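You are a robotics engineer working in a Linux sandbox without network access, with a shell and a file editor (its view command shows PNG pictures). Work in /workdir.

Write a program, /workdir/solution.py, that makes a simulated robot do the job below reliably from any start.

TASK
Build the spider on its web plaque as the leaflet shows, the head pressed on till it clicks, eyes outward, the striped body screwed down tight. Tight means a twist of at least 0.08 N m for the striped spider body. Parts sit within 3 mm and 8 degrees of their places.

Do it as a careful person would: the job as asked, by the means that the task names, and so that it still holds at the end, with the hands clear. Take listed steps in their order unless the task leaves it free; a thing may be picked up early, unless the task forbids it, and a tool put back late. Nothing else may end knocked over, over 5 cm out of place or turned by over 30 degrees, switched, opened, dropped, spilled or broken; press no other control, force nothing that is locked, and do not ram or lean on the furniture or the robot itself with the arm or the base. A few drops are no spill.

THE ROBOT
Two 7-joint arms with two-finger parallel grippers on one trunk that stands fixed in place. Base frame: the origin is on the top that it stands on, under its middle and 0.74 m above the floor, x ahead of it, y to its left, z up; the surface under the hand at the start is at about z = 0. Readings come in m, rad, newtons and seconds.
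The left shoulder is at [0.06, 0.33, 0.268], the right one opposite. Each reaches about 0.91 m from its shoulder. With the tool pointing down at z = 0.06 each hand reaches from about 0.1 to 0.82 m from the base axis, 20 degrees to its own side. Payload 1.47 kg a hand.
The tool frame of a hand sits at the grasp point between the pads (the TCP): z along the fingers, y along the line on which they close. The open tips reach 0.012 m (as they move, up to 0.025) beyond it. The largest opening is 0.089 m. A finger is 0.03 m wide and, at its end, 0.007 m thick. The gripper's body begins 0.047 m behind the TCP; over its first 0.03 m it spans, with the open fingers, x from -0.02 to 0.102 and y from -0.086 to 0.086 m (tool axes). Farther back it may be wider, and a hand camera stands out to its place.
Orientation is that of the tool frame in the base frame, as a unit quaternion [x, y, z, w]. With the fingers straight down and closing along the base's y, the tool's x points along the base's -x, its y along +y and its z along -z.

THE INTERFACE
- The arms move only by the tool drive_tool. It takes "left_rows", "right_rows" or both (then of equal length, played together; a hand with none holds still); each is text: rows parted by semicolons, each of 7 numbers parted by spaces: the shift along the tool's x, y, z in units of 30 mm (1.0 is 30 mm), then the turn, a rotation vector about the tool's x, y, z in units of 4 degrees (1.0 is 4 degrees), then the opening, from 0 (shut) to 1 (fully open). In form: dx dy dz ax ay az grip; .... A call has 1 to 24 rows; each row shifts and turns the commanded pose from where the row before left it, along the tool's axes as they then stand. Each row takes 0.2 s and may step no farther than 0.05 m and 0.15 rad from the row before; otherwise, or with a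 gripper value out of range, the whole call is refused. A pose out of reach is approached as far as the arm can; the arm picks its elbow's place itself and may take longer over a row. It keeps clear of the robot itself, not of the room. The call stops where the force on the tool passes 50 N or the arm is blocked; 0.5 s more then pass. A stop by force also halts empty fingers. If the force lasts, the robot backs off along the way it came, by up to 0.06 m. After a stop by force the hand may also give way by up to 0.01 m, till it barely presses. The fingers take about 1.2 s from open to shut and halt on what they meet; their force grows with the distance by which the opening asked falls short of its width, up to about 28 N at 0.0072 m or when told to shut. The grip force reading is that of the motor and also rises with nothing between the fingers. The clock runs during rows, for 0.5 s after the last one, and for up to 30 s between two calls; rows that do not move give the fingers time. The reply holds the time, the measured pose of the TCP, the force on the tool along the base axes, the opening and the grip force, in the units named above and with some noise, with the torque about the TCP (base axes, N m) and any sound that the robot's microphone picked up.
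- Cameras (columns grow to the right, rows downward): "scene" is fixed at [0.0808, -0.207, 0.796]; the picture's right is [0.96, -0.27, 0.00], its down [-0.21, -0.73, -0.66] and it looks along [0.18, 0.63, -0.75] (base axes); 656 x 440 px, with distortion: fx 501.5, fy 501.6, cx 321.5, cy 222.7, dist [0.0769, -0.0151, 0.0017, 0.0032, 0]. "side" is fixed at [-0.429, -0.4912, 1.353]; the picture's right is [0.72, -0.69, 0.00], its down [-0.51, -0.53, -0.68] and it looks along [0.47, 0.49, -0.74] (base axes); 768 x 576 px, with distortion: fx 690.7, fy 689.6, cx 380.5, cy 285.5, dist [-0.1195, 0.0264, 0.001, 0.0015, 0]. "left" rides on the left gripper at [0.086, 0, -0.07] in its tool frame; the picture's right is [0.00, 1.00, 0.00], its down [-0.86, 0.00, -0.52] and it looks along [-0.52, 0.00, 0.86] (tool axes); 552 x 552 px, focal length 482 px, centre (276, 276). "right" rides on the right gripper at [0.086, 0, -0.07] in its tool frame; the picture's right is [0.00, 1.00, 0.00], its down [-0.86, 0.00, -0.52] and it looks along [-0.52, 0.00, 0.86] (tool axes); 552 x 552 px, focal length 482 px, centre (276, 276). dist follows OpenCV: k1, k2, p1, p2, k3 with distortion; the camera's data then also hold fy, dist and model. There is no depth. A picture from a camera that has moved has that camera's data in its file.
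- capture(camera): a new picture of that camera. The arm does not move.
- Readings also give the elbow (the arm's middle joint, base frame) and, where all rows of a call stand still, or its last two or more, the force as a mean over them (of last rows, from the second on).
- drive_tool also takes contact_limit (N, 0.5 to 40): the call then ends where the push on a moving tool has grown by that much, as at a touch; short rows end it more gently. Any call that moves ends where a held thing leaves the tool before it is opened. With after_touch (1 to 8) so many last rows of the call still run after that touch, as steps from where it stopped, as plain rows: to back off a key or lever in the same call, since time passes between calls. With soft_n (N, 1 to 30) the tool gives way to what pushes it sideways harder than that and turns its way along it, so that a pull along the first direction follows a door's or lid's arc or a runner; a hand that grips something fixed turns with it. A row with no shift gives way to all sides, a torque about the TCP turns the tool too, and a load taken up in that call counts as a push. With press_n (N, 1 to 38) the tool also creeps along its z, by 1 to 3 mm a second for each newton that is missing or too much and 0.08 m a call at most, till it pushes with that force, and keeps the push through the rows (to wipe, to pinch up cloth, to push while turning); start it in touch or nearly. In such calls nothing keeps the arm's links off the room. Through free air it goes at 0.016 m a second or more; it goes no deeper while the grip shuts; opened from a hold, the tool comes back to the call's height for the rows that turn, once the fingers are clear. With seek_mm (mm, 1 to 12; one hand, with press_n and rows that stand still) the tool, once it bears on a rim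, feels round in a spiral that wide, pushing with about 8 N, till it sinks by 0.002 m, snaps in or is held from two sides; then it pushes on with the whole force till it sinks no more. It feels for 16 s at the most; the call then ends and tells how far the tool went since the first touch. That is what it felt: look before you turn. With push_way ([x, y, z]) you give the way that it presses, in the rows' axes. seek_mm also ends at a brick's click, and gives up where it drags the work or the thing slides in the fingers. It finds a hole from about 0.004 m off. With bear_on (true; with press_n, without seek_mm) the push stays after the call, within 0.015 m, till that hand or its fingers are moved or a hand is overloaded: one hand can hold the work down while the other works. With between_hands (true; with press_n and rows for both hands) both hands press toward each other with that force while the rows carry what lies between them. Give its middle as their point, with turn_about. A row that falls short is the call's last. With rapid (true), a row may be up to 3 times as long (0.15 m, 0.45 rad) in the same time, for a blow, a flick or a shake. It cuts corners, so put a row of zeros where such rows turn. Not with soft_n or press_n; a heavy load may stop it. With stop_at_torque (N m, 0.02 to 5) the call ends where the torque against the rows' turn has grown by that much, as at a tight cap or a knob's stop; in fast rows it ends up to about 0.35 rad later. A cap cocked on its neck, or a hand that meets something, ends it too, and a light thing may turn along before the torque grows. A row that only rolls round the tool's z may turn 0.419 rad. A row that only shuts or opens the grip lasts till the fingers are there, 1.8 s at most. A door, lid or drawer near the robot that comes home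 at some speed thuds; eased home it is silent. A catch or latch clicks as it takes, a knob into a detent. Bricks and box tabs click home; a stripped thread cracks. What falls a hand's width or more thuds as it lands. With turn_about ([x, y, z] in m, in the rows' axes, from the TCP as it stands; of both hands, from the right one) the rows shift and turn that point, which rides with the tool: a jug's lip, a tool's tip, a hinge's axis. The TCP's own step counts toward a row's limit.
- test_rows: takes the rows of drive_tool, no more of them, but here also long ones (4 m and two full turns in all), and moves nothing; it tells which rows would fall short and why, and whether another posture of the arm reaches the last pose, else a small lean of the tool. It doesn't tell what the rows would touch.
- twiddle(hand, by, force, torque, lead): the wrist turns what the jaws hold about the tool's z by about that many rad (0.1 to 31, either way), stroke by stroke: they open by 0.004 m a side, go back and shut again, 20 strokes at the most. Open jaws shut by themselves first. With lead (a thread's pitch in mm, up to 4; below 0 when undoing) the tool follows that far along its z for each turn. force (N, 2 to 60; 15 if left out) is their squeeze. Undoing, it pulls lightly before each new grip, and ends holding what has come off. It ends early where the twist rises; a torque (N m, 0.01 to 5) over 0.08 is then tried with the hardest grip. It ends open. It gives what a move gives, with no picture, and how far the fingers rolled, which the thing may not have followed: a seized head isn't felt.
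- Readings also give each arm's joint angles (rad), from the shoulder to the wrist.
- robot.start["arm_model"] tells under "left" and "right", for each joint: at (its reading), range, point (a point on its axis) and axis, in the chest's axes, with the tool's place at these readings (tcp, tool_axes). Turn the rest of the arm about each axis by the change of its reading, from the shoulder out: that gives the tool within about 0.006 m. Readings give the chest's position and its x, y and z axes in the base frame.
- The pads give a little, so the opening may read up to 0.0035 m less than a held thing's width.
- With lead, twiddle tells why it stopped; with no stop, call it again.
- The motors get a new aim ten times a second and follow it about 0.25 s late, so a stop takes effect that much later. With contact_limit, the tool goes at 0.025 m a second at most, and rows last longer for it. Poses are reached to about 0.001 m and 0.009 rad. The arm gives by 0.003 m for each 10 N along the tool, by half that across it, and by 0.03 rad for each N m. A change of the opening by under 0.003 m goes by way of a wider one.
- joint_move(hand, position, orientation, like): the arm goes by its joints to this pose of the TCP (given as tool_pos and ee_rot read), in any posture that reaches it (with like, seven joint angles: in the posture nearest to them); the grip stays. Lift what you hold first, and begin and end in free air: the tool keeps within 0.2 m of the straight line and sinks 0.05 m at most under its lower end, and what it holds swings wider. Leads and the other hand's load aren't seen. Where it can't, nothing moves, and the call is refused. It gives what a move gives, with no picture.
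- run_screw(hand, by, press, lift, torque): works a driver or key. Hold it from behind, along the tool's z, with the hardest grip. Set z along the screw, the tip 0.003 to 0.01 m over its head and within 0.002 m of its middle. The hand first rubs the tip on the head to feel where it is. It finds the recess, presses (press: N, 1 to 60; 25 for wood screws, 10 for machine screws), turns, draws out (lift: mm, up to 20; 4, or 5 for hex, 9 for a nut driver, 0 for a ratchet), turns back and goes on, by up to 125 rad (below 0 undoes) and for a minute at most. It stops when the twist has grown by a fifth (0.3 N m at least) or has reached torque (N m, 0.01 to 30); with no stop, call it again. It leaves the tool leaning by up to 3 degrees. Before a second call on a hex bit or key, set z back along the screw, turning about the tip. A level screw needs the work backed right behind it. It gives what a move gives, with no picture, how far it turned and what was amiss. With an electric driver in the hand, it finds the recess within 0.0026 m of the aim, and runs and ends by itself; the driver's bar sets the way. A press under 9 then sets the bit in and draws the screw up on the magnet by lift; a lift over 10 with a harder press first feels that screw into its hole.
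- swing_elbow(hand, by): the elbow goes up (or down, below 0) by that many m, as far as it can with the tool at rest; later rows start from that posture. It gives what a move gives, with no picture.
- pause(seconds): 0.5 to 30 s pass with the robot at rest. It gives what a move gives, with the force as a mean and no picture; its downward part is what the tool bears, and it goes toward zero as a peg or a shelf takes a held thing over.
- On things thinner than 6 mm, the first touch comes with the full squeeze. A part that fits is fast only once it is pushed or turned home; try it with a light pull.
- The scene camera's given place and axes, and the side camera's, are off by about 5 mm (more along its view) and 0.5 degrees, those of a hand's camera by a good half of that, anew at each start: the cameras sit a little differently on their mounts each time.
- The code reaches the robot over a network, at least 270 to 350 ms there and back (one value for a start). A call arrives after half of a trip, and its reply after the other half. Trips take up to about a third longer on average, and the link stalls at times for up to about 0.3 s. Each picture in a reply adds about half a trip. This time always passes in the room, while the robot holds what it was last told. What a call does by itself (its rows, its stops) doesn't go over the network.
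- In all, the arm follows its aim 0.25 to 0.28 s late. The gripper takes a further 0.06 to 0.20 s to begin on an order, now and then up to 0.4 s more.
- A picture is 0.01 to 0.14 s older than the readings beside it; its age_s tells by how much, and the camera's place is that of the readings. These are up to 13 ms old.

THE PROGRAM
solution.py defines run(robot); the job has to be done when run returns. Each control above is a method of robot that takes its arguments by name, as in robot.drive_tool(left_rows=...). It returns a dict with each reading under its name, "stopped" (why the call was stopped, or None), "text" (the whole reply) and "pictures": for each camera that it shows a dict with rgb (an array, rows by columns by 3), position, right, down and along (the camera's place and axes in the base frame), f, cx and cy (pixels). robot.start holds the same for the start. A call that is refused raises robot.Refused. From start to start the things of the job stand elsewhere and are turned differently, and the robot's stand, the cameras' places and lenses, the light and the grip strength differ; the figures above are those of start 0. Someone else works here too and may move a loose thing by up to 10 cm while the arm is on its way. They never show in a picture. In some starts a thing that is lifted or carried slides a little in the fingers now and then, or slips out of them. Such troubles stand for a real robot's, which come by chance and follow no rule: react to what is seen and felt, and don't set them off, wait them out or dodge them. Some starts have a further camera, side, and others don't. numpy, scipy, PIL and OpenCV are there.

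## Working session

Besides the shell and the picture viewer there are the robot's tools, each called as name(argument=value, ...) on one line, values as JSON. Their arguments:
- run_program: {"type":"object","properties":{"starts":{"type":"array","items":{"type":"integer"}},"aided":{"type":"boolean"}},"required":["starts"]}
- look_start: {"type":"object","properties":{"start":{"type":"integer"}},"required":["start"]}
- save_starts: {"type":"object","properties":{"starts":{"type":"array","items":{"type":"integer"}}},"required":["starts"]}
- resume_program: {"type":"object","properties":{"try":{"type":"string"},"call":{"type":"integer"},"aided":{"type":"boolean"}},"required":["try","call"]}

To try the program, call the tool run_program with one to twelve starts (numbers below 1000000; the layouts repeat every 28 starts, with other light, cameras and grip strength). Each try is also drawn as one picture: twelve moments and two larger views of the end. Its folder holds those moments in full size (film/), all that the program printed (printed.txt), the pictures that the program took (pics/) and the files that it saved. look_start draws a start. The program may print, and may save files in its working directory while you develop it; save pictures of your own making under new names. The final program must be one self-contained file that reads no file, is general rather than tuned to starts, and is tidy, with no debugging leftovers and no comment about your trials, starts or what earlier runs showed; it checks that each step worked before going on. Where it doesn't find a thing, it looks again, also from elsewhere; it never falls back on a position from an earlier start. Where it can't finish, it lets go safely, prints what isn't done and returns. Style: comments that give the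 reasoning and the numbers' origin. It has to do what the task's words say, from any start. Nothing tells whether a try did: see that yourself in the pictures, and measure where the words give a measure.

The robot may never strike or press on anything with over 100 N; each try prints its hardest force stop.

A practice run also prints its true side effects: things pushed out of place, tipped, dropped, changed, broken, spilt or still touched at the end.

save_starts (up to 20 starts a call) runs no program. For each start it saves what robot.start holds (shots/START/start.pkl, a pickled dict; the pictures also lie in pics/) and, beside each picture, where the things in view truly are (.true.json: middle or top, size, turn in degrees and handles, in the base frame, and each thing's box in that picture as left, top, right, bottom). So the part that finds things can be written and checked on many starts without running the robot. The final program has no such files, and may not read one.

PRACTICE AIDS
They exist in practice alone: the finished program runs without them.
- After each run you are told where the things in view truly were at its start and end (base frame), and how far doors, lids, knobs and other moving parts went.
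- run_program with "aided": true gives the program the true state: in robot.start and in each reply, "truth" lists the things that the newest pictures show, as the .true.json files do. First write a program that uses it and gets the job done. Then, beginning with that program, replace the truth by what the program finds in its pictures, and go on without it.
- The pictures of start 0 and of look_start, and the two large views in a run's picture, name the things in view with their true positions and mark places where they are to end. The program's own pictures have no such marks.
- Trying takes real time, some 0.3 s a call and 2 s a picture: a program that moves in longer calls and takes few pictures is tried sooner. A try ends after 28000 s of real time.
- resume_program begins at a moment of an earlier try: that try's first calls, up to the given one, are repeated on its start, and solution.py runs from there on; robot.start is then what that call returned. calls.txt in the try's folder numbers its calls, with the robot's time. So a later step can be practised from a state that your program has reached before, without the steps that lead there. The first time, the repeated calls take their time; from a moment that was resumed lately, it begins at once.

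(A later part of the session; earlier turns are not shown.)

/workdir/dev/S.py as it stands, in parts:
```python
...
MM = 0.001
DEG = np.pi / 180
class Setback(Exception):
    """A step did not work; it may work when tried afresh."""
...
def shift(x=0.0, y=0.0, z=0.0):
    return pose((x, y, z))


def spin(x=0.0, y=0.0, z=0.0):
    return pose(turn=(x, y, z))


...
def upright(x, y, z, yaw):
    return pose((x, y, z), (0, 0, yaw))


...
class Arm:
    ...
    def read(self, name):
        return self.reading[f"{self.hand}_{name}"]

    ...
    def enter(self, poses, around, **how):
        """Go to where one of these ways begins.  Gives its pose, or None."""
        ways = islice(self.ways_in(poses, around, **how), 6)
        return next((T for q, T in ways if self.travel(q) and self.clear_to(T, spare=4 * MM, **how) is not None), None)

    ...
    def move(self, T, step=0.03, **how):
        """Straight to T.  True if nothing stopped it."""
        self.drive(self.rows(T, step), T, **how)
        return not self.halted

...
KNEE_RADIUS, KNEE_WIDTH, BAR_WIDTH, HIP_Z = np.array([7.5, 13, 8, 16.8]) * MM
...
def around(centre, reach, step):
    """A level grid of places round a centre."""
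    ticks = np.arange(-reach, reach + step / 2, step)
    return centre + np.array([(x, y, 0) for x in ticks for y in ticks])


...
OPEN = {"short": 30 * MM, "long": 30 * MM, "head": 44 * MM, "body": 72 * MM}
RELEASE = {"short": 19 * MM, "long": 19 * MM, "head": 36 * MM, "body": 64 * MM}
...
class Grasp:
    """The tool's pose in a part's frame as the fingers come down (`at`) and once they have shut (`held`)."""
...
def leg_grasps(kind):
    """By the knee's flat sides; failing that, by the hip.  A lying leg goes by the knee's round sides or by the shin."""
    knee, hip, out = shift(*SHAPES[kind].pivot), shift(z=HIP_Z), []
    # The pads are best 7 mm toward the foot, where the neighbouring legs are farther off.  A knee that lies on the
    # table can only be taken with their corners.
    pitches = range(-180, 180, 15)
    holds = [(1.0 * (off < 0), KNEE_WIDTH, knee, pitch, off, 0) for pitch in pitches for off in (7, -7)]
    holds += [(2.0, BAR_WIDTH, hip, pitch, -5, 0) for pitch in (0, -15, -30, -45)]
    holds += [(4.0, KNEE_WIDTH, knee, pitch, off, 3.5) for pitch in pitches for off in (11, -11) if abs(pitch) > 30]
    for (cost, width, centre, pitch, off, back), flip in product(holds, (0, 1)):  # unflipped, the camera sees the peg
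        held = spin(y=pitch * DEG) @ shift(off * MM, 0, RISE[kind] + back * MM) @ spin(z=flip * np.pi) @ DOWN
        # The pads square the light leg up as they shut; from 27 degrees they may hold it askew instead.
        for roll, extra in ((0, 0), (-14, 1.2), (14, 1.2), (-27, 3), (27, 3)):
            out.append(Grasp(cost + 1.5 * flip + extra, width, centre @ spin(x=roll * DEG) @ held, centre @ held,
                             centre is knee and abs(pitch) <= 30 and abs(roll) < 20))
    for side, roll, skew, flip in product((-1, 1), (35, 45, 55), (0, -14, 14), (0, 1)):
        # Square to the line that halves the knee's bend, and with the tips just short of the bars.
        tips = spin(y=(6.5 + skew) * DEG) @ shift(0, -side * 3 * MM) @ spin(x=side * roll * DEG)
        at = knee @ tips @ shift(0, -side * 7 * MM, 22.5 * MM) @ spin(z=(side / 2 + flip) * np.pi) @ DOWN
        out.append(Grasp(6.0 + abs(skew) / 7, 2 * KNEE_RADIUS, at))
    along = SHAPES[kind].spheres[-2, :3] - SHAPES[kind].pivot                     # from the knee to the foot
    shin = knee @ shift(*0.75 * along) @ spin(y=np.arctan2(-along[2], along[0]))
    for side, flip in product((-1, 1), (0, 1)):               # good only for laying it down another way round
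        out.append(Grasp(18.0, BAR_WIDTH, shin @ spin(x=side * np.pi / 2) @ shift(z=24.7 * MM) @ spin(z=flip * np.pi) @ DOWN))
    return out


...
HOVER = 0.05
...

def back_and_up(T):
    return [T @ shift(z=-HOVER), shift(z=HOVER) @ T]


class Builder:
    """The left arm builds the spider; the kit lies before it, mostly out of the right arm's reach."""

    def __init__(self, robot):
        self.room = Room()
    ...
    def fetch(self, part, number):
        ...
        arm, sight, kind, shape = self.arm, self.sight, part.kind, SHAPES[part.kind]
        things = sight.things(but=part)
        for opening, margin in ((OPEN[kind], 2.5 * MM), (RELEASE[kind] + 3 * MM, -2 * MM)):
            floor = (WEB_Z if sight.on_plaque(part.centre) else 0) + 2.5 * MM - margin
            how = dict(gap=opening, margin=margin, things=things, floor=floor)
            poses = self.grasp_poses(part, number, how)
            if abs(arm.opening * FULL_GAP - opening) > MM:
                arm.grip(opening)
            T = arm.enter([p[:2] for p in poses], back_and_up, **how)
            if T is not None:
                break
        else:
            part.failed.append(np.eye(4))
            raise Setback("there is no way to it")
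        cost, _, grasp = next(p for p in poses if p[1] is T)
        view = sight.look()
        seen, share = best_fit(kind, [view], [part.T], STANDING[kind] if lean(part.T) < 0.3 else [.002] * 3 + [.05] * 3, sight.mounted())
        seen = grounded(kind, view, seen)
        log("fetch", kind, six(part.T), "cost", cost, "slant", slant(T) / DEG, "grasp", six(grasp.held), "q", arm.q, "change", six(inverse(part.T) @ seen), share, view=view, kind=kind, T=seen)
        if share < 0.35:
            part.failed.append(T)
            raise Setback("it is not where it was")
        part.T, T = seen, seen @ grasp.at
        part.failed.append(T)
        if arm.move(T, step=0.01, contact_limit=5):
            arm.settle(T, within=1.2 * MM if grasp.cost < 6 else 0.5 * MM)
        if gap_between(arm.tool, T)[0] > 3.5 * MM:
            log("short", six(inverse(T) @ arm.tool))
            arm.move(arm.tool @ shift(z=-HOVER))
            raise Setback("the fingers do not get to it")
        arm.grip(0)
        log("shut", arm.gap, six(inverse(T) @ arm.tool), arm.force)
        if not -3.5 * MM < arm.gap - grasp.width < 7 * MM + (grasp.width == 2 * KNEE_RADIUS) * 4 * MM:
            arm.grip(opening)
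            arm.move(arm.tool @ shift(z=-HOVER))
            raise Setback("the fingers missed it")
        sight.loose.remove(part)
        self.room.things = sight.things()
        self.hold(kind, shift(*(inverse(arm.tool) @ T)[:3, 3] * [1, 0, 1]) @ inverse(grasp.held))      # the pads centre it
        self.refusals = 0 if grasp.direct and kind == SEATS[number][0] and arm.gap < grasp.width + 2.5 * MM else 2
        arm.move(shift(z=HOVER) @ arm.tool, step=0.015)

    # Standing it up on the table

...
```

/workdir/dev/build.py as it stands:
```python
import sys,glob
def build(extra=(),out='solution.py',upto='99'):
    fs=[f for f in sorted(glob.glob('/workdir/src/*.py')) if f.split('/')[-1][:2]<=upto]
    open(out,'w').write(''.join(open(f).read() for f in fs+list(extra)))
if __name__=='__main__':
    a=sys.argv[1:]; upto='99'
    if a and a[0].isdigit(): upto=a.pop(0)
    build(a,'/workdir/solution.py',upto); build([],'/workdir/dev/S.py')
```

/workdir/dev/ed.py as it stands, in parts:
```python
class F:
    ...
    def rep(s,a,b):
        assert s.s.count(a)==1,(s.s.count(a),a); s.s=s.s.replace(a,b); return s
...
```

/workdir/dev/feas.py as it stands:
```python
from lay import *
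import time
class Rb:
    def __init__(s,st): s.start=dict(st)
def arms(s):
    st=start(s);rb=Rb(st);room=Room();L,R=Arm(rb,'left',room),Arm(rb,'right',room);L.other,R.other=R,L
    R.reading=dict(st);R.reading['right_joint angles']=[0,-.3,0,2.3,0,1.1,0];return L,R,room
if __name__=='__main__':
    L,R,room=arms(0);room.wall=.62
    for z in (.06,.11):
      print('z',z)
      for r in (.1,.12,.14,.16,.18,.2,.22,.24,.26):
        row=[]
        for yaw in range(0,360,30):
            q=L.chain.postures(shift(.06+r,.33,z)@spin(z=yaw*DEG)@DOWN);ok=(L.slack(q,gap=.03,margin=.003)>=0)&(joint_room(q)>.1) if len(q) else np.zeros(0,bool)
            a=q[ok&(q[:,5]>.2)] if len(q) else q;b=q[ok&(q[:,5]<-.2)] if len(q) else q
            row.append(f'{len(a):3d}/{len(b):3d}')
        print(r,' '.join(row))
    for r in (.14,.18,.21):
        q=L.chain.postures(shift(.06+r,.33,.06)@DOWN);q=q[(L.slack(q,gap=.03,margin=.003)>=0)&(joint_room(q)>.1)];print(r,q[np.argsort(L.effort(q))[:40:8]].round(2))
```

```bash
cd /workdir && cat src/20_arm.py; cat dev/t20.py; cat dev/feas2.py
```

```text
# ---------------------------------------------------------------------------------------------------------------
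# Moving an arm
# ---------------------------------------------------------------------------------------------------------------

FULL_GAP = 0.089
ROW_SHIFT, ROW_TURN = 0.03, 4 * DEG
# The hand camera as given: it looks 31 degrees off the fingers.  Its x is the picture's right, its z the view.
CAMERA_MOUNT = shift(0.086, 0, -0.07) @ spin(y=-np.arctan2(0.517, 0.856)) @ spin(z=np.pi / 2)
# Joint moves do not end with the wrist (joint 6) nearly straight, nor pass through straight with a thing in the hand.
BENT = 0.22
# Nothing on the table stands higher than this, but for the spider's body once it is on.
TRAVEL_FLOOR = 0.05


def strain(q):
    """How much each posture is to be shunned: joints near their ends, twisted links, a wrist that is bent backward."""
    q = np.atleast_2d(q)
    twist, bend = np.abs(q[:, 2]), q[:, 5]
    return (4 * np.maximum(0.35 - joint_room(q), 0) + 0.5 * np.abs(q[:, 4]) + 0.3 * twist
            + 3 * np.maximum(twist - 1, 0) + 4 * np.maximum(0.5 - np.abs(bend), 0) + 2.0 * (bend < 0))


class Arm:
    """One arm: plans its way round the room by joint moves, and makes short straight moves by rows."""

    def __init__(self, robot, hand, room):
        self.robot, self.hand, self.room = robot, hand, room
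        self.chain = Chain(hand)
        self.other = None                 # the other Arm
        self.reading = robot.start
        self.halted = False               # whether the last call was stopped or fell short
        self.bias = np.zeros(3)           # where the hand camera's data put the tool, less where its reading does
        self.aim = self.tool              # rows go on from the commanded pose, which may be some mm off the measured
        self.opening = 1.0
        self.load = NOTHING      # what it holds, as spheres in the tool frame
        self.least_gap = -np.inf          # with the fingers nearer than this, the load is gone
        self.trail = []                   # the postures from which the last joint moves began
        self.random = np.random.default_rng(0)

    def read(self, name):
        return self.reading[f"{self.hand}_{name}"]

    @property
    def q(self):
        return np.array(self.read("joint angles"))

    @property
    def tool(self):
        return pose(self.read("tool_pos") + self.bias, Rotation.from_quat(self.read("ee_rot")).as_rotvec())

    def anchor(self, seen):
        """Take the tool to be where the latest picture has it: the two differ by about 1 mm, as the posture has it."""
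        change = seen[:3, 3] - self.tool[:3, 3]
        self.bias = self.bias + change
        self.aim = shift(*change) @ self.aim

    @property
    def gap(self):
        return self.read("finger_gap")

    @property
    def force(self):
        return np.array(self.read("force"))

    def slack(self, q, gap=None, margin=10 * MM, things=None, load=None, floor=0.0):
        """For each posture, how much clearance is left over; below zero it comes too near to something.

        The hand needs `margin`.  The links need 22 mm from the room: their shapes are only known to about 10 mm, and
        a joint move leaves the elbow about as far from where it was asked to be.
        """
        q = np.atleast_2d(q)
        if len(q) > 300:
            return np.concatenate([self.slack(q[i:i + 300], gap, margin, things, load, floor)
                                   for i in range(0, len(q), 300)])
        things = self.room.things if things is None else things
        in_hand = np.vstack([hand_spheres(self.gap if gap is None else gap), self.load if load is None else load])
        centres, radii, link = self.chain.spheres(q, in_hand)

        def of(*links):
            chosen = np.isin(link, links)
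            return centres[:, chosen], radii[chosen]

        theirs, their_radii, _ = self.other.chain.spheres(self.other.q, hand_spheres(self.other.gap))
        robot = np.vstack([self.room.mast, np.c_[theirs[0], their_radii]])
        own = SELF_MARGIN + max(0.6 * margin, 1.5 * MM)
        left = [self.room.distance(*of(7), floor) - margin, self.room.distance(*of(6), 0.07) - max(margin, 8 * MM),
                self.room.distance(*of(2, 3, 4, 5), 0.07) - 22 * MM,
                nearest(*of(2, 3, 4, 5, 6, 7), robot[:, :3], robot[:, 3]) - 20 * MM,
                nearest(*of(6, 7), *of(0, 1, 2)) - own, nearest(*of(5), *of(0, 1, 2)) - own - 12 * MM,
                nearest(*of(7), *of(3, 4, 5)) - own - 8 * MM, 0.3 * (joint_room(q) - 0.06)]
        if len(things):
            left.append(nearest(*of(7), things[:, :3], things[:, 3]) - margin)
        return np.min(left, 0)

    def _may_end(self, q):
        """Whether joint moves from here can end in each of these postures.

        The robot keeps to the posture that it is given only with the elbow high, and with joints 1 and 3 out of line.
        """
        tilt, twist, bend = q[..., 1], np.abs(q[..., 2]), q[..., 5]
        kept = (tilt > 0.25 * twist - 0.95) & (tilt < 1.3 - 0.25 * twist) & ((np.abs(tilt) > 0.07) | (twist < 0.7))
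        return kept & (np.abs(bend) > BENT) & ((bend * self.q[5] > 0) | (len(self.load) == 0))

    def _clear(self, a, b, ends, **how):
        """Whether the straight way in joint space is clear.  Near the way's two ends the hand may be closer to things."""
        way = np.linspace(a, b, int(np.abs(b - a).max() / 0.025) + 2)
        need = np.zeros(len(way))
        for end, spare in ends:
            need = np.minimum(need, spare + 0.03 * np.abs(way - end).max(1))
        coarse = slice(None, None, 6)
        return np.all(self.slack(way[coarse], **how) >= need[coarse]) and np.all(self.slack(way, **how) >= need)

    def route(self, goal, **how):
        """Postures to pass on the way to the goal (two trees grown toward each other), or None."""
        start = self.q
        ends = [(q, min(self.slack(q, **how)[0], 0) - MM) for q in (start, goal)]
        if self._clear(start, goal, ends, **how):
            return [goal]
        trees = [[[start]], [[goal]]]
        # The likeliest ways out are to rise from either end, and to go back the way the arm came.
        hints = [[], []]
        for end, height in product((0, 1), (0.05, 0.1, 0.16)):
            raised = self.chain.follow(trees[end][0][0], shift(z=height) @ self.chain.tool(trees[end][0][0]))
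            hints[end] += [] if raised is None else [raised[-1]]
        hints[0] += self.trail[::-1]
        for attempt in range(500):
            here, there = trees[attempt % 2], trees[1 - attempt % 2]
            if hints[attempt % 2]:
                sample, stride = hints[attempt % 2].pop(0), np.inf
            else:
                sample = start + (goal - start) * self.random.random() + self.random.normal(0, 0.25 + attempt / 200, 7)
                stride = 0.9
            branch = min(here, key=lambda b: np.linalg.norm(b[-1] - sample))
            step = sample - branch[-1]
            new = branch[-1] + step * min(1, stride / (np.linalg.norm(step) + 1e-9))
            if not self._may_end(new) or self.slack(new, **how)[0] < 0 or not self._clear(branch[-1], new, ends, **how):
                continue
            here.append(branch + [new])
            for twig in sorted(there, key=lambda b: np.linalg.norm(b[-1] - new))[:2]:
                if self._clear(new, twig[-1], ends, **how):
                    way = here[-1] + twig[::-1]
                    return self._shortened(way if attempt % 2 == 0 else way[::-1], ends, **how)
        return None

    def _shortened(self, way, ends, **how):
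        out, i = [], 0
        while i < len(way) - 1:
            i = next(j for j in range(len(way) - 1, i, -1) if j == i + 1 or self._clear(way[i], way[j], ends, **how))
            out.append(way[i])
        return out

    def _pieces(self, a, b):
        """Cut a stretch up till joint_move takes it.

        The tool may stray 0.2 m from the line and sink 0.05 m, and what it holds has to turn by about the shortest way.
        """
        way = np.linspace(a, b, 13)
        tools = [self.chain.tool(q) for q in way]
        at = np.array([T[:3, 3] for T in tools])
        stray = np.linalg.norm(at - np.linspace(at[0], at[-1], 13), axis=1).max()
        swing = gap_between(tools[0] @ pose(turn=turn_of(inverse(tools[0]) @ tools[-1]) / 2), tools[6])[1]
        if stray < 0.13 and at[:, 2].min() > min(at[0, 2], at[-1, 2]) - 0.035 and (swing < 0.3 or len(self.load) == 0):
            return [b]
        cut = min(way[2:-2], key=lambda q: np.linalg.norm(2 * q - a - b) + 100 * max(BENT - abs(q[5]), 0)
                  + 10 * (not self._may_end(q)))
        return self._pieces(a, cut) + self._pieces(cut, b)

    def _joint_move(self, q):
        T = self.chain.tool(q)
        self._note(self.robot.joint_move(hand=self.hand, position=T[:3, 3].tolist(), like=q.tolist(),
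                                         orientation=Rotation.from_matrix(T[:3, :3]).as_quat().tolist()),
                   shift(*self.bias) @ T)

    def _stride(self, q, floor):
        """One joint move.  Close to the column the robot refuses these, but rows along the same way may do."""
        start = self.q
        self.trail = self.trail[-9:] + [start]
        try:
            self._joint_move(q)
        except self.robot.Refused:
            way, at = np.linspace(self.q, q, int(np.abs(q - self.q).max() / 0.4) + 2)[1:], self.q
            stations = [shift(*self.bias) @ self.chain.tool(w) for w in way]
            for T in stations:
                at = at if at is None else self.clear_to(T, at, margin=3 * MM, floor=floor - 0.012)
            log("refused", self.q, q.round(2), self.slack(q), "rows:", at)
            return at is not None and all(self.move(T) for T in stations) and gap_between(self.tool, T)[0] < 0.01
        if self.reading["stopped"]:       # it has met something: go back a little the way it came
            with suppress(self.robot.Refused):
                self._joint_move(self.q + (start - self.q) * min(1, 0.25 / (np.abs(start - self.q).max() + 1e-6)))
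            raise Setback("the arm met something on its way")
        return not self.halted

    def travel(self, goal, floor=TRAVEL_FLOOR):
        """Bring the tool to where this posture has it.  False if there is no clear way or the robot does not take it."""
        for _ in range(3):
            way = self.route(goal, margin=12 * MM, floor=floor)
            if way is None:
                log("no route", self.q, goal.round(2))
                return False
            stops = [q for a, b in zip([self.q] + way, way) for q in self._pieces(a, b)]
            for q in stops:
                if not self._stride(q, floor):
                    return False
                if q is not stops[-1] and np.abs(self.q - q).max() > 0.15:
                    log("other posture", self.q, q.round(2))
                    break                 # the robot took another posture, so the rest of the way is planned anew
            else:
                return True
        return False

    def options(self, poses, lead=lambda q, T: q, **how):
        """Clear postures for any of these poses, the easiest first and unlike each other, as (posture, pose) pairs.

        Each pose comes with a cost, or with two: for a wrist that is bent forward and one that is bent backward.
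        `lead` gives for each posture the one from which it is to be approached, or None if there is none.
        """
        sets = [self.chain.postures(shift(*-self.bias) @ T) for _, T in poses]
        q, which = np.vstack(sets + [np.zeros((0, 7))]), np.repeat(np.arange(len(sets)), [len(s) for s in sets])
        cost = np.linalg.norm((q - self.q) * [1, 1, .7, 1, .7, .7, .25], axis=1) + strain(q)
        cost += np.array([np.broadcast_to(extra, 2) for extra, _ in poses]).reshape(-1, 2)[which, (q[:, 5] < 0) * 1]
        cost[~self._may_end(q)] = np.inf
        order = np.argsort(cost)[:np.isfinite(cost).sum()]
        tried = []
        for first in range(0, len(order), 120):
            batch = order[first:first + 120]
            slack = self.slack(q[batch], **how)
            for i in batch[slack >= 0][np.argsort((cost[batch] + 80 * np.maximum(0.012 - slack, 0))[slack >= 0])]:
                if len(tried) == 40:
                    return
                if all(np.abs(q[i] - other).max() > apart for other, apart in tried):
                    start = lead(q[i], poses[which[i]][1])
                    tried.append((q[i], 0.12 if start is None else 0.4))
                    if start is not None:
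                        yield start, poses[which[i]][1]

    def go(self, poses, floor=TRAVEL_FLOOR):
        """Go to whichever of these (cost, pose) pairs is easiest.  Returns the pose, or None."""
        ways = islice(self.options(poses, margin=12 * MM, floor=floor), 6)
        return next((T for q, T in ways if self.travel(q, floor)), None)

    def clear_to(self, T, q=None, spare=0.0, **how):
        """The posture at T if the rows from the posture q (or from here) to T are clear, else None."""
        way = self.chain.follow(self.q if q is None else q, shift(*-self.bias) @ T)
        return way[-1] if way is not None and self.slack(way, **how).min() >= -spare else None

    def ways_in(self, poses, around, **how):
        """Ways to work at one of these (cost, pose) pairs, the easiest first.

        `around` gives for a pose those from which the hand comes and to which it leaves by rows.  Each way is the
        posture at the first of these, and the pose.
        """
        def lead(q, T):
            first, *others = around(T)
            start = self.clear_to(first, q, **how)
            usable = start is not None and start[5] * q[5] > 0 and self._may_end(start)
            return start if usable and all(self.clear_to(other, q, **how) is not None for other in others) else None

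        poses = sorted(poses, key=lambda p: np.min(p[0] + np.array([0, 2])))
        for first in range(0, len(poses), 12):
            yield from islice(self.options(poses[first:first + 12], lead, **how), 4)

    def enter(self, poses, around, **how):
        """Go to where one of these ways begins.  Gives its pose, or None."""
        ways = islice(self.ways_in(poses, around, **how), 6)
        return next((T for q, T in ways if self.travel(q) and self.clear_to(T, spare=4 * MM, **how) is not None), None)

    def _note(self, reply, aim=None):
        self.reading = reply
        self.halted = bool(reply["stopped"]) or "out of reach" in reply["text"]
        self.aim = self.tool if aim is None or self.halted else aim
        log_reply(reply, self)  # log
        if self.gap < self.least_gap:
            raise Slipped("it slipped out of the fingers")
        return reply

    def rows(self, T, step=0.03, turn=0.12):
        D = inverse(self.aim) @ T
        count = int(max(np.linalg.norm(D[:3, 3]) / step, np.linalg.norm(turn_of(D)) / turn, 0.01) - 1e-6) + 1
        count = min(count, 22)
        part = turn_of(D) / count
        return [np.r_[spin(*(part * k))[:3, :3].T @ D[:3, 3] / count / ROW_SHIFT, part / ROW_TURN, self.opening]
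                for k in range(count)]

    def _text(self, rows):
        return {f"{self.hand}_rows": "; ".join(" ".join(f"{v:.5f}" for v in row) for row in rows)}

    def drive(self, rows, aim=None, **how):
        return self._note(self.robot.drive_tool(**self._text(rows), **how), aim)

    def still(self, count=1):
        return [np.r_[np.zeros(6), self.opening]] * count

    def move(self, T, step=0.03, **how):
        """Straight to T.  True if nothing stopped it."""
        self.drive(self.rows(T, step), T, **how)
        return not self.halted

    def settle(self, T, within=0.6 * MM, tries=2):
        """Bring the measured pose onto T.  The joints move in steps of 0.1 degrees, so it can take a few nudges."""
        for attempt in range(tries):
            error = T @ inverse(self.tool)
            miss = T[:3, 3] - self.tool[:3, 3]
            if np.linalg.norm(miss * [1, 1, 0.4]) < within and np.linalg.norm(turn_of(error)) < 0.5 * DEG:
                return True
            gain = 1.0 if attempt == 0 else 0.7
            aim = spin(*(gain * turn_of(error))) @ self.aim
            aim[:3, 3] = self.aim[:3, 3] + gain * miss
            if not self.move(aim):
                break
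        return False

    def grip(self, gap):
        self.opening = float(np.clip(gap / FULL_GAP, 0, 1))
        return self.drive(self.still(), self.aim)
from feas2 import *
b=builder(15);sight=b.sight;arm=b.arm
part=min([p for p in sight.loose if p.kind=='long'],key=lambda p:np.linalg.norm(p.centre[:2]-[.06,.33]));print(six(part.T),b.room.wall)
things=sight.things(but=part);knee=shift(*SHAPES['long'].pivot);hip=shift(z=HIP_Z)
column=arm.chain.spheres(arm.q,hand_spheres(.03));column=np.c_[column[0][0],column[1]][column[2]==0]
gap=float(sys.argv[1])*MM
how=dict(gap=gap,margin=0,things=things,floor=2.5*MM);hand=hand_spheres(gap)
for name,c,offs in ((("hip",hip,(-5,-11)),("knee",knee,(-10,0,10)))[int(sys.argv[2])],):
  for off,pitch,roll,yaw in product(offs,range(-60,61,15),(0,-14,-27,-35,-42),(-45,-35,-25,-12,0,12,25,40)):
    o=''
    for flip in (0,1):
        T=part.T@c@spin(z=yaw*DEG)@spin(x=roll*DEG)@spin(y=pitch*DEG)@shift(off*MM,0,RISE['long'])@spin(z=flip*np.pi)@DOWN
        ce=apply(T,hand[:,:3])[None]
        if b.room.distance(ce,hand[:,3],2.5*MM)<0 or nearest(ce,hand[:,3],column[:,:3],column[:,3])<.0135: continue
        w=next(arm.ways_in([(0,T)],lambda T:[shift(z=.01)@T@shift(z=-.04),shift(z=.012)@T],**how),None)
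        if w:
            low=arm.chain.follow(w[0],T)[-1];o+=f' flip{flip} st{strain(w[0])[0]:.1f} q6 {w[0][5]:.1f} sl {arm.slack(low,**dict(how,floor=-1))[0]*1000:.0f}'
    if o: print(name,off,'p',pitch,'r',roll,'y',yaw,o)
# offline: best way to take every part near the column/wall in each layout, from true poses
from feas import *
import S,time
S.log=lambda *a,**k:None
class Rb2(Rb):
    class Refused(Exception): pass
def builder(s):
    b=Builder(Rb2(start(s)));b.idle.reading=dict(b.idle.reading);b.idle.reading['right_joint angles']=[0,-.3,0,2.3,0,1.1,0]
    P=parts(s);b.sight.plaque=[T for k,T,t in P if k=='plaque'][0]
    b.sight.loose=[Part(k,T,.9) for k,T,t in P if k!='plaque'];b.room.things=b.sight.things();return b
if __name__=='__main__':
  for s in map(int,sys.argv[1:]):
    b=builder(s);arm=b.arm;sight=b.sight;o=[]
    for part in sight.loose:
        v=part.centre[:2]-[.06,.33];r=np.hypot(*v);kind=part.kind
        if r>.15 and b.room.wall-part.centre[1]>.1 and b.room.free(part.centre[None])[0]>.08: continue
        number=[k for k,_ in SEATS].index(kind);t0=time.time()
        for opening, margin in ((OPEN[kind], 2.5 * MM), (RELEASE[kind] + 3 * MM, -2 * MM)):
            how=dict(gap=opening,margin=margin,things=sight.things(but=part),floor=2.5*MM-margin)
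            poses=b.grasp_poses(part,number,how)
            w=next(arm.ways_in([p[:2] for p in poses],back_and_up,**how),None)
            if w: break
        if w:
            c,T,g=next(p for p in poses if p[1] is w[1]);roll=gap_between(g.at,g.held)[1]/DEG
            o.append(f"{kind} r{r*1000:.0f} f{b.room.free(part.centre[None])[0]*1000:.0f}: c{np.min(c):.0f}{'D' if g.direct else '-'} w{g.width*1000:.0f} sl{slant(T)/DEG:.0f} ro{roll:.0f} q6{w[0][5]:.1f}{' tight' if margin<0 else ''} {time.time()-t0:.0f}s")
        else: o.append(f"{kind} r{r*1000:.0f} f{b.room.free(part.centre[None])[0]*1000:.0f}: NONE({len(poses)})")
    print(s,' | '.join(o),flush=True)
```

```bash
cd /workdir && cat src/00_head.py src/10_kin.py
```

```text
"""Build the toy spider on its web plaque.

All lengths are in metres and all angles in radians unless a name says otherwise.  A pose is a 4 x 4 matrix.
"""
from contextlib import suppress
from itertools import islice, product

import cv2
import numpy as np
from scipy import ndimage
from scipy.optimize import least_squares
from scipy.spatial import ConvexHull
from scipy.spatial.transform import Rotation

MM = 0.001
DEG = np.pi / 180


class Setback(Exception):
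    """A step did not work; it may work when tried afresh."""


class Slipped(Setback):
    """What the fingers held is gone."""


class Trouble(Exception):
    """The job cannot go on."""


def unit(v):
    v = np.asarray(v, float)
    return v / np.maximum(np.linalg.norm(v, axis=-1, keepdims=True), 1e-12)


def wrap(angle):
    return (angle + np.pi) % (2 * np.pi) - np.pi


def pose(position=(0, 0, 0), turn=(0, 0, 0)):
    """The pose with this position and this rotation vector."""
    T = np.eye(4)
    T[:3, :3] = Rotation.from_rotvec(turn).as_matrix()
    T[:3, 3] = position
    return T


def shift(x=0.0, y=0.0, z=0.0):
    return pose((x, y, z))


def spin(x=0.0, y=0.0, z=0.0):
    return pose(turn=(x, y, z))


def inverse(T):
    out = np.eye(4)
    out[:3, :3] = T[:3, :3].T
    out[:3, 3] = -T[:3, :3].T @ T[:3, 3]
    return out


def apply(T, points):
    return np.asarray(points) @ T[:3, :3].T + T[:3, 3]


def turn_of(T):
    return Rotation.from_matrix(T[:3, :3]).as_rotvec()


def gap_between(A, B):
    """Distance and angle between two poses."""
    D = inverse(A) @ B
    return np.linalg.norm(D[:3, 3]), np.linalg.norm(turn_of(D))


def heading(T):
    return np.arctan2(T[1, 0], T[0, 0])


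def lean(T):
    """Angle between a pose's z axis and the vertical."""
    return np.arccos(np.clip(T[2, 2], -1, 1))


def upright(x, y, z, yaw):
    return pose((x, y, z), (0, 0, yaw))


# Fingers straight down, the camera on the -x side and looking toward +x.
DOWN = spin(y=np.pi)


# ---------------------------------------------------------------------------------------------------------------
# The arms: kinematics, shape and clearance
# ---------------------------------------------------------------------------------------------------------------

# robot.start["arm_model"] turned back to zero readings, from the shoulder: the arm then points straight up, and its
# joints turn about z and y by turns.  The left arm is the right one's mirror image, so its z joints count backward.
JOINT_POINTS = np.array([[0, 0, 0], [0, 0, 0], [0, 0, .293], [.0525, 0, .293],
                         [-.025, 0, .6355], [-.025, 0, .6355], [-.101, 0, .7325]])
TOOL_AT_ZERO = pose((-.101, 0, .8824), (0, 0, np.pi))
JOINT_LOW = np.array([-3.054, -2.024, -3.054, -0.052, -3.054, -1.658, -3.054])
JOINT_HIGH = np.array([3.054, 2.059, 3.054, 3.159, 3.054, 3.106, 3.054])
SHOULDER = {"left": np.array([.06, .33, .268]), "right": np.array([.06, -.33, .268])}
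SIDE = {"left": 1.0, "right": -1.0}

# The left arm's links at zero readings as capsules (link, end, end, radius), matched to its outline in the fixed
# cameras' pictures to about 10 mm.  The column (links 0 and 1) is shaped as test_rows has it: the robot keeps its
# hand SELF_MARGIN away from these.
SELF_MARGIN = 12 * MM
LINK_CAPSULES = [
    (0, (.017, 0, -.26), (.017, 0, -.198), .058), (0, (.009, .003, -.19), (.009, .003, -.12), .054),
    (0, (-.028, 0, -.26), (-.028, 0, -.197), .056), (0, (-.003, 0, -.19), (-.003, 0, -.133), .053),
    (0, (-.05, 0, -.237), (-.087, 0, -.237), .024),
    (1, (.007, 0, -.085), (.006, 0, -.006), .048), (1, (0, -.04, 0), (0, -.04, 0), .048),
    (2, (0, -.08, 0), (0, -.08, .10), .047), (2, (0, -.04, .115), (0, 0, .13), .047),
    (2, (0, 0, .17), (0, 0, .17), .046), (3, (.01, 0, .215), (.0525, -.01, .293), .047),
    (3, (.0525, .04, .293), (.0525, .04, .293), .046), (4, (.0525, .08, .293), (-.02, .075, .39), .044),
    (4, (-.025, .035, .395), (-.025, 0, .40), .044), (4, (-.025, 0, .44), (-.025, 0, .475), .042),
    (5, (-.025, 0, .505), (-.025, 0, .505), .041), (5, (-.025, .04, .54), (-.025, .065, .575), .028),
    (5, (-.025, .065, .605), (-.025, .063, .6355), .033), (6, (-.025, .035, .6355), (-.025, 0, .6355), .04),
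    (6, (-.063, 0, .648), (-.063, 0, .648), .042), (6, (-.101, 0, .625), (-.101, 0, .715), .04)]
# The mast between the arms and its foot, in the base frame, from the same pictures.
MAST_CAPSULES = [((0, 0, .02), (0, 0, .05), .052), ((-.07, 0, .095), (.055, 0, .095), .035),
                 ((0, 0, .1), (-.16, 0, .72), .024), ((-.16, -.04, .8), (-.16, .04, .8), .08)]
# The leaflet is an A3 sheet that leans back on a stand: 0.265 high, so its top is 0.134 behind its foot.
LEAFLET_WIDTH, LEAFLET_HEIGHT, LEAFLET_SLOPE = 0.42, 0.265, 0.134 / 0.265
# Things are reckoned as rows of spheres (x, y, z, radius) where clearances are worked out.
NOTHING = np.zeros((0, 4))


def beads(a, b, radius, spacing=0.9):
    """A capsule as a row of spheres."""
    count = int(np.ceil(np.linalg.norm(np.subtract(a, b)) / (spacing * radius))) + 1
    return np.c_[np.linspace(a, b, count), np.full(count, radius)]


def fingertip(gap):
    """How far the tips reach beyond the TCP: 25 mm when nearly shut, 12 mm when open, on the links' arc."""
    return np.interp(gap, [0, .027, .045, .06, .075, .089], [.025, .025, .0238, .0215, .0178, .012])


def hand_spheres(gap):
    """The gripper at this opening as spheres in the tool frame, measured with the other hand's camera."""
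    tip = fingertip(gap)
    knuckle_y = np.interp(gap, [0, .027, .089], [.042, .055, .077])
    knuckle_z = np.interp(gap, [0, .027, .089], [-.04, -.046, -.067])
    out = [beads((0, 0, -.17), (0, 0, -.15), .04), beads((.089, 0, -.08), (.089, 0, -.08), .02),
           beads((.066, 0, -.098), (.04, 0, -.115), .012, 2), beads((-.042, 0, -.092), (-.042, 0, -.106), .021)]
    for s in (-1, 1):
        out += [beads((0, s * .016, -.13), (0, s * .016, -.13), .036), beads((0, s * .022, -.1), (0, s * .022, -.1), .033),
                beads((0, s * .028, -.068), (0, s * .028, -.068), .028),
                beads((0, s * knuckle_y, knuckle_z), (0, s * knuckle_y, knuckle_z), .012),
                beads((0, s * (gap / 2 + .008), tip - .044), (0, s * (gap / 2 + .008), tip - .044), .014)]
        for x in (-.0105, 0, .0105):
            out += [beads((x, s * (gap / 2 + .003), tip - .0045), (x, s * (gap / 2 + .003), tip - .0045), .0048),
                    beads((x * .8, s * (gap / 2 + .006), tip - .015), (x * .8, s * (gap / 2 + .006), tip - .028), .007, 2)]
    return np.vstack(out)


def about(axis, angle):
    """Rotation matrices about z (axis 2) or y (axis 1) for an array of angles."""
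    i, j = (0, 1) if axis == 2 else (2, 0)
    R = np.zeros(angle.shape + (3, 3))
    R[..., axis, axis] = 1
    R[..., i, i] = R[..., j, j] = np.cos(angle)
    R[..., j, i] = np.sin(angle)
    R[..., i, j] = -R[..., j, i]
    return R


class Chain:
    """Kinematics of one arm, for many postures at once."""

    def __init__(self, hand):
        self.shoulder = SHOULDER[hand]
        self.signs = np.array([-SIDE[hand], 1] * 3 + [-SIDE[hand]])
        rows = [(*bead, k) for k, a, b, r in LINK_CAPSULES for bead in beads(a, b, r, 0.5 if k < 3 else 0.9)]
        foot = [(.05 * np.cos(a), .05 * np.sin(a), -.268, .013, 0) for a in np.arange(16) * np.pi / 8]
        self.links = np.array(foot + rows) * [1, SIDE[hand], 1, 1, 1]

    def frames(self, q):
        """Rotation and shift of links 0 to 7 away from their places at zero readings."""
        q = np.atleast_2d(q) * self.signs
        R, t = [np.tile(np.eye(3), (len(q), 1, 1))], [np.tile(self.shoulder, (len(q), 1))]
        for i, point in enumerate(JOINT_POINTS):
            R.append(R[-1] @ about(1 if i % 2 else 2, q[:, i]))
            t.append(t[-1] + (R[-2] - R[-1]) @ point)
        return np.stack(R, 1), np.stack(t, 1)

    def tool(self, q):
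        R, t = self.frames(q)
        T = np.eye(4)
        T[:3, :3], T[:3, 3] = R[0, 7], t[0, 7]
        return T @ TOOL_AT_ZERO

    def spheres(self, q, in_hand):
        """Centres, radii and link numbers of the arm's spheres and of those given in the tool frame."""
        R, t = self.frames(q)
        table = np.vstack([self.links, np.c_[apply(TOOL_AT_ZERO, in_hand[:, :3]), in_hand[:, 3], np.full(len(in_hand), 7)]])
        link = table[:, 4].astype(int)
        centres = [table[link == k, :3] @ R[:, k].transpose(0, 2, 1) + t[:, k, None] for k in range(8)]
        return np.concatenate(centres, 1), table[:, 3], link

    def postures(self, T, rolls=None):
        """All postures that reach T, for a list of angles of joint 7.

        Joint 7 fixes the wrist's centre and joint 6's axis.  The wrist's distance from the shoulder gives the elbow's
        bend.  The forearm lies on a cone round that line and is square to joint 6's axis: two ways at most.  The
        shoulder has two ways to hold each of them.
        """
        rolls = np.arange(-3.0, 3.01, 0.04) if rolls is None else np.atleast_1d(rolls)
        R7 = T[:3, :3] @ TOOL_AT_ZERO[:3, :3].T
        R6 = R7 @ about(2, -rolls * self.signs[6])
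        flange = T[:3, 3] + R7 @ (JOINT_POINTS[6] - TOOL_AT_ZERO[:3, 3])
        wrist = flange + R6 @ (JOINT_POINTS[5] - JOINT_POINTS[6]) - self.shoulder
        upper, fore = JOINT_POINTS[3], JOINT_POINTS[4] - JOINT_POINTS[3]
        a, b = np.linalg.norm(upper), np.linalg.norm(fore)
        bend = (np.sum(wrist ** 2, 1) - a * a - b * b) / (2 * a * b)
        q4 = np.arccos(np.clip(bend, -1, 1)) + np.arctan2(upper[0], upper[2]) - np.arctan2(fore[0], fore[2])
        R34 = about(1, q4)
        line = unit(np.einsum("nji,j->ni", R34, upper) + fore)          # shoulder to wrist, in link 4's axes
        u, axis6 = unit(wrist), R6[:, :, 1]
        along = np.sum(axis6 * u, 1)
        e1 = unit(axis6 - along[:, None] * u)
        e2 = np.cross(u, e1)
        c = -line[:, 2] * along / np.maximum(np.abs(line[:, 0]) * np.sqrt(np.maximum(1 - along ** 2, 0)), 1e-9)
        valid = (np.abs(bend) <= 1) & (np.abs(c) <= 1)
        out = []
        for way in (-1, 1):
            side = c[:, None] * e1 + way * np.sqrt(np.maximum(1 - c * c, 0))[:, None] * e2
            z4 = line[:, 2:] * u + np.abs(line[:, :1]) * side
            x4 = unit((u - line[:, 2:] * z4) * np.sign(line[:, :1]))
            R4 = np.stack([x4, np.cross(z4, x4), z4], 2)
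            W, S = R4.transpose(0, 2, 1) @ R6, R4 @ R34.transpose(0, 2, 1)
            q5, q6 = np.arctan2(-W[:, 0, 1], W[:, 1, 1]), np.arctan2(-W[:, 2, 0], W[:, 2, 2])
            for s in (-1, 1):
                q = np.c_[np.arctan2(s * S[:, 1, 2], s * S[:, 0, 2]), s * np.arccos(np.clip(S[:, 2, 2], -1, 1)),
                          np.arctan2(s * S[:, 2, 1], -s * S[:, 2, 0]), q4, q5, q6, rolls * self.signs[6]]
                out.append((q * self.signs)[valid])
        q = np.vstack(out)
        return q[joint_room(q) > 0]

    def follow(self, q, T, steps=4):
        """The postures on the way from q to the pose T by least joint motion, as the robot's own rows go."""
        q, way = np.array(q, float), []
        start = self.tool(q)
        D = inverse(start) @ T
        for k in range(1, steps + 1):
            aim = start @ pose(D[:3, 3] * k / steps, turn_of(D) * k / steps)
            for _ in range(3):
                R, t = self.frames(q)
                now = self.tool(q)
                axes = np.array([R[0, i][:, 1 if i % 2 else 2] for i in range(7)]) * self.signs[:, None]
                points = np.einsum("nij,nj->ni", R[0, :7], JOINT_POINTS) + t[0, :7]
                J = np.c_[np.cross(axes, now[:3, 3] - points), 0.3 * axes].T
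                error = np.r_[aim[:3, 3] - now[:3, 3], 0.3 * turn_of(aim @ inverse(now))]
                q = q + J.T @ np.linalg.solve(J @ J.T + 1e-5 * np.eye(6), error)
            way.append(q)
        return np.array(way) if gap_between(self.tool(q), T)[0] < MM else None


def joint_room(q):
    """How far each posture's tightest joint is from its end."""
    q = np.atleast_2d(q)
    return np.minimum(q - JOINT_LOW, JOINT_HIGH - q).min(1)


def nearest(centres, radii, others, other_radii):
    """Least distance between two sets of spheres, for each posture."""
    square = (np.sum(centres ** 2, -1)[..., None] + np.sum(others ** 2, -1)[..., None, :]
              - 2 * centres @ np.swapaxes(others, -1, -2))
    return (np.sqrt(np.maximum(square, 0)) - radii[:, None] - np.asarray(other_radii)).min((1, 2))


class Room:
    """What an arm has to keep clear of, as far as it has been seen."""

    def __init__(self):
        self.wall = np.inf            # y of the wall at the table's left end
        self.front = np.inf           # x of the wall behind the leaflets
        self.leaflets = []            # poses: the middle of the lower edge, with x pointing behind the sheet
        self.things = NOTHING
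        self.mast = np.vstack([beads(a, b, r) for a, b, r in MAST_CAPSULES])

    def free(self, points):
        """How far each point is from the walls and the leaflets."""
        d = np.minimum(self.wall - points[..., 1], self.front - points[..., 0])
        for leaflet in self.leaflets:
            x, y, z = np.moveaxis(apply(inverse(leaflet), points), -1, 0)
            ahead = np.maximum((LEAFLET_SLOPE * z - x) / np.hypot(1, LEAFLET_SLOPE), z - LEAFLET_HEIGHT)
            beside = np.abs(y) - LEAFLET_WIDTH / 2
            d = np.minimum(d, np.where((ahead > 0) & (beside > 0), np.hypot(ahead, beside), np.maximum(ahead, beside)))
        return d

    def distance(self, centres, radii, floor=0.0):
        """For each posture, the spheres' least distance from a level floor and from the rest, which is known to 5 mm."""
        return (np.minimum(self.free(centres) - 5 * MM, centres[..., 2] - floor) - radii).min(-1)

    def hides(self, eye, points):
        """Whether a wall, a leaflet or the robot's foot stands between the eye and each point."""
        way = np.linspace(np.broadcast_to(eye, np.shape(points)), points, 30)
        hidden = self.free(way) < 0
        for x, y, top in [(0, 0, 0.12)] + list(SHOULDER.values()):
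            hidden |= (np.hypot(way[..., 0] - x, way[..., 1] - y) < 0.055) & (way[..., 2] < top + 0.05)
        return hidden.any(0)
```

```bash
cd /workdir/dev && cat ed.py && cat > e1.py <<'EOF'
from ed import *
with F('60') as f:
    f.rep('''    holds += [(2.0, BAR_WIDTH, hip, pitch, -5, 0) for pitch in (0, -15, -30, -45)]
''','''    holds += [(2.0 + (off < -5), BAR_WIDTH, hip, pitch, off, 0) for pitch in (0, -15, -30, -45) for off in (-5, -11)]
''')
    f.rep('''        # The pads square the light leg up as they shut; from 27 degrees they may hold it askew instead.
        for roll, extra in ((0, 0), (-14, 1.2), (14, 1.2), (-27, 3), (27, 3)):
            out.append(Grasp(cost + 1.5 * flip + extra, width, centre @ spin(x=roll * DEG) @ held, centre @ held,
                             centre is knee and abs(pitch) <= 30 and abs(roll) < 20))
''','''        # The pads square the light leg up as they shut; from a roll of 27 degrees they may hold it askew instead.
        # The thin hip also leaves room between the open pads to come in turned by 25 degrees about the upright.
        askew = [(0, 0, 0), (14, 0, 1.2), (27, 0, 3)] + [(0, 25, 3), (14, 25, 4.2), (-14, 25, 4.2)] * (centre is hip)
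        for roll, yaw, extra in dict.fromkeys((s * roll, s * yaw, extra) for roll, yaw, extra in askew for s in (-1, 1)):
            at = centre @ spin(z=yaw * DEG) @ spin(x=roll * DEG) @ held
            direct = centre is knee and abs(pitch) <= 30 and abs(roll) < 20
            out.append(Grasp(cost + 1.5 * flip + extra, width, at, centre @ held, direct))
''')
with F('70') as f:
    f.rep('''def back_and_up(T):
    return [T @ shift(z=-HOVER), shift(z=HOVER) @ T]
''','''def back_and_up(T):
    return [T @ shift(z=-HOVER), shift(z=HOVER) @ T]


def back_only(T):
    """Close by the column, there is just room to lift a part off the table and draw it out along the fingers."""
    return [shift(z=0.01) @ T @ shift(z=-0.04), shift(z=0.012) @ T]
''')
    f.rep('''        for opening, margin in ((OPEN[kind], 2.5 * MM), (RELEASE[kind] + 3 * MM, -2 * MM)):
''','''        for opening, margin, around in ((OPEN[kind], 2.5 * MM, back_and_up), (OPEN[kind] - 4 * MM, 0, back_only),
                                        (RELEASE[kind] + 3 * MM, -2 * MM, back_and_up)):
''')
    f.rep('''            T = arm.enter([p[:2] for p in poses], back_and_up, **how)
            if T is not None:
                break
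        else:
            part.failed.append(np.eye(4))
''','''            T = arm.enter([p[:2] for p in poses], around, **how)
            if T is not None:
                break
        else:
            part.failed.append(np.eye(4))
''')
    f.rep('''            arm.move(arm.tool @ shift(z=-HOVER))
            raise Setback("the fingers do not get to it")''','''            arm.move(around(arm.tool)[0])
            raise Setback("the fingers do not get to it")''')
    f.rep('''            arm.move(arm.tool @ shift(z=-HOVER))
            raise Setback("the fingers missed it")''','''            arm.move(around(arm.tool)[0])
            raise Setback("the fingers missed it")''')
    f.rep('''        arm.move(shift(z=HOVER) @ arm.tool, step=0.015)

    # Standing''','''        arm.move(around(arm.tool)[1], step=0.015)

    # Standing''')
EOF
python3 e1.py && python3 - <<'EOF'
s=open('feas2.py').read()
s=s.replace('''for opening, margin in ((OPEN[kind], 2.5 * MM), (RELEASE[kind] + 3 * MM, -2 * MM)):''','''for k,(opening, margin, around) in enumerate(((OPEN[kind], 2.5 * MM, back_and_up), (OPEN[kind] - 4 * MM, 0, back_only),(RELEASE[kind] + 3 * MM, -2 * MM, back_and_up))):''').replace("poses],back_and_up,","poses],around,").replace("{' tight' if margin<0 else ''}"," pass{k}")
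open('feas2.py','w').write(s)
EOF
cd .. && python3 dev/build.py && cd dev && (python3 feas2.py 15 5 12 > /tmp/f1.txt 2>&1 & python3 feas2.py 17 26 > /tmp/f2.txt 2>&1; wait; cat /tmp/f1.txt /tmp/f2.txt)
```

```text
class F:
    def __init__(s,name): import glob; s.p=glob.glob(f'/workdir/src/{name}*')[0]; s.s=open(s.p).read()
    def rep(s,a,b):
        assert s.s.count(a)==1,(s.s.count(a),a); s.s=s.s.replace(a,b); return s
    def between(s,a,b,new):
        i=s.s.index(a); j=s.s.index(b,i); s.s=s.s[:i]+new+s.s[j:]; return s
    def __enter__(s): return s
    def __exit__(s,t,*a):
        if t is None: open(s.p,'w').write(s.s)
Traceback (most recent call last):
  File "/workdir/dev/feas2.py", line 13, in <module>
    b=builder(s);arm=b.arm;sight=b.sight;o=[]
  File "/workdir/dev/feas2.py", line 8, in builder
    b=Builder(Rb2(start(s)));b.idle.reading=dict(b.idle.reading);b.idle.reading['right_joint angles']=[0,-.3,0,2.3,0,1.1,0]
                  ~~~~~^^^
  File "/workdir/dev/lay.py", line 8, in start
    def start(s): return pickle.load(open(f'shots/{s%28 if s>27 and not __import__("os").path.exists(f"shots/{s}") else s}/start.pkl','rb'))
                                     ~~~~^^^^^^^^^^^^^^^^^^^^^^^^^^^^^^^^^^^^^^^^^^^^^^^^^^^^^^^^^^^^^^^^^^^^^^^^^^^^^^^^^^^^^^^^^^^^^^^^^^
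FileNotFoundError: [Errno 2] No such file or directory: 'shots/15/start.pkl'
Traceback (most recent call last):
  File "/workdir/dev/feas2.py", line 13, in <module>
    b=builder(s);arm=b.arm;sight=b.sight;o=[]
  File "/workdir/dev/feas2.py", line 8, in builder
    b=Builder(Rb2(start(s)));b.idle.reading=dict(b.idle.reading);b.idle.reading['right_joint angles']=[0,-.3,0,2.3,0,1.1,0]
                  ~~~~~^^^
  File "/workdir/dev/lay.py", line 8, in start
    def start(s): return pickle.load(open(f'shots/{s%28 if s>27 and not __import__("os").path.exists(f"shots/{s}") else s}/start.pkl','rb'))
                                     ~~~~^^^^^^^^^^^^^^^^^^^^^^^^^^^^^^^^^^^^^^^^^^^^^^^^^^^^^^^^^^^^^^^^^^^^^^^^^^^^^^^^^^^^^^^^^^^^^^^^^^
FileNotFoundError: [Errno 2] No such file or directory: 'shots/17/start.pkl'
```

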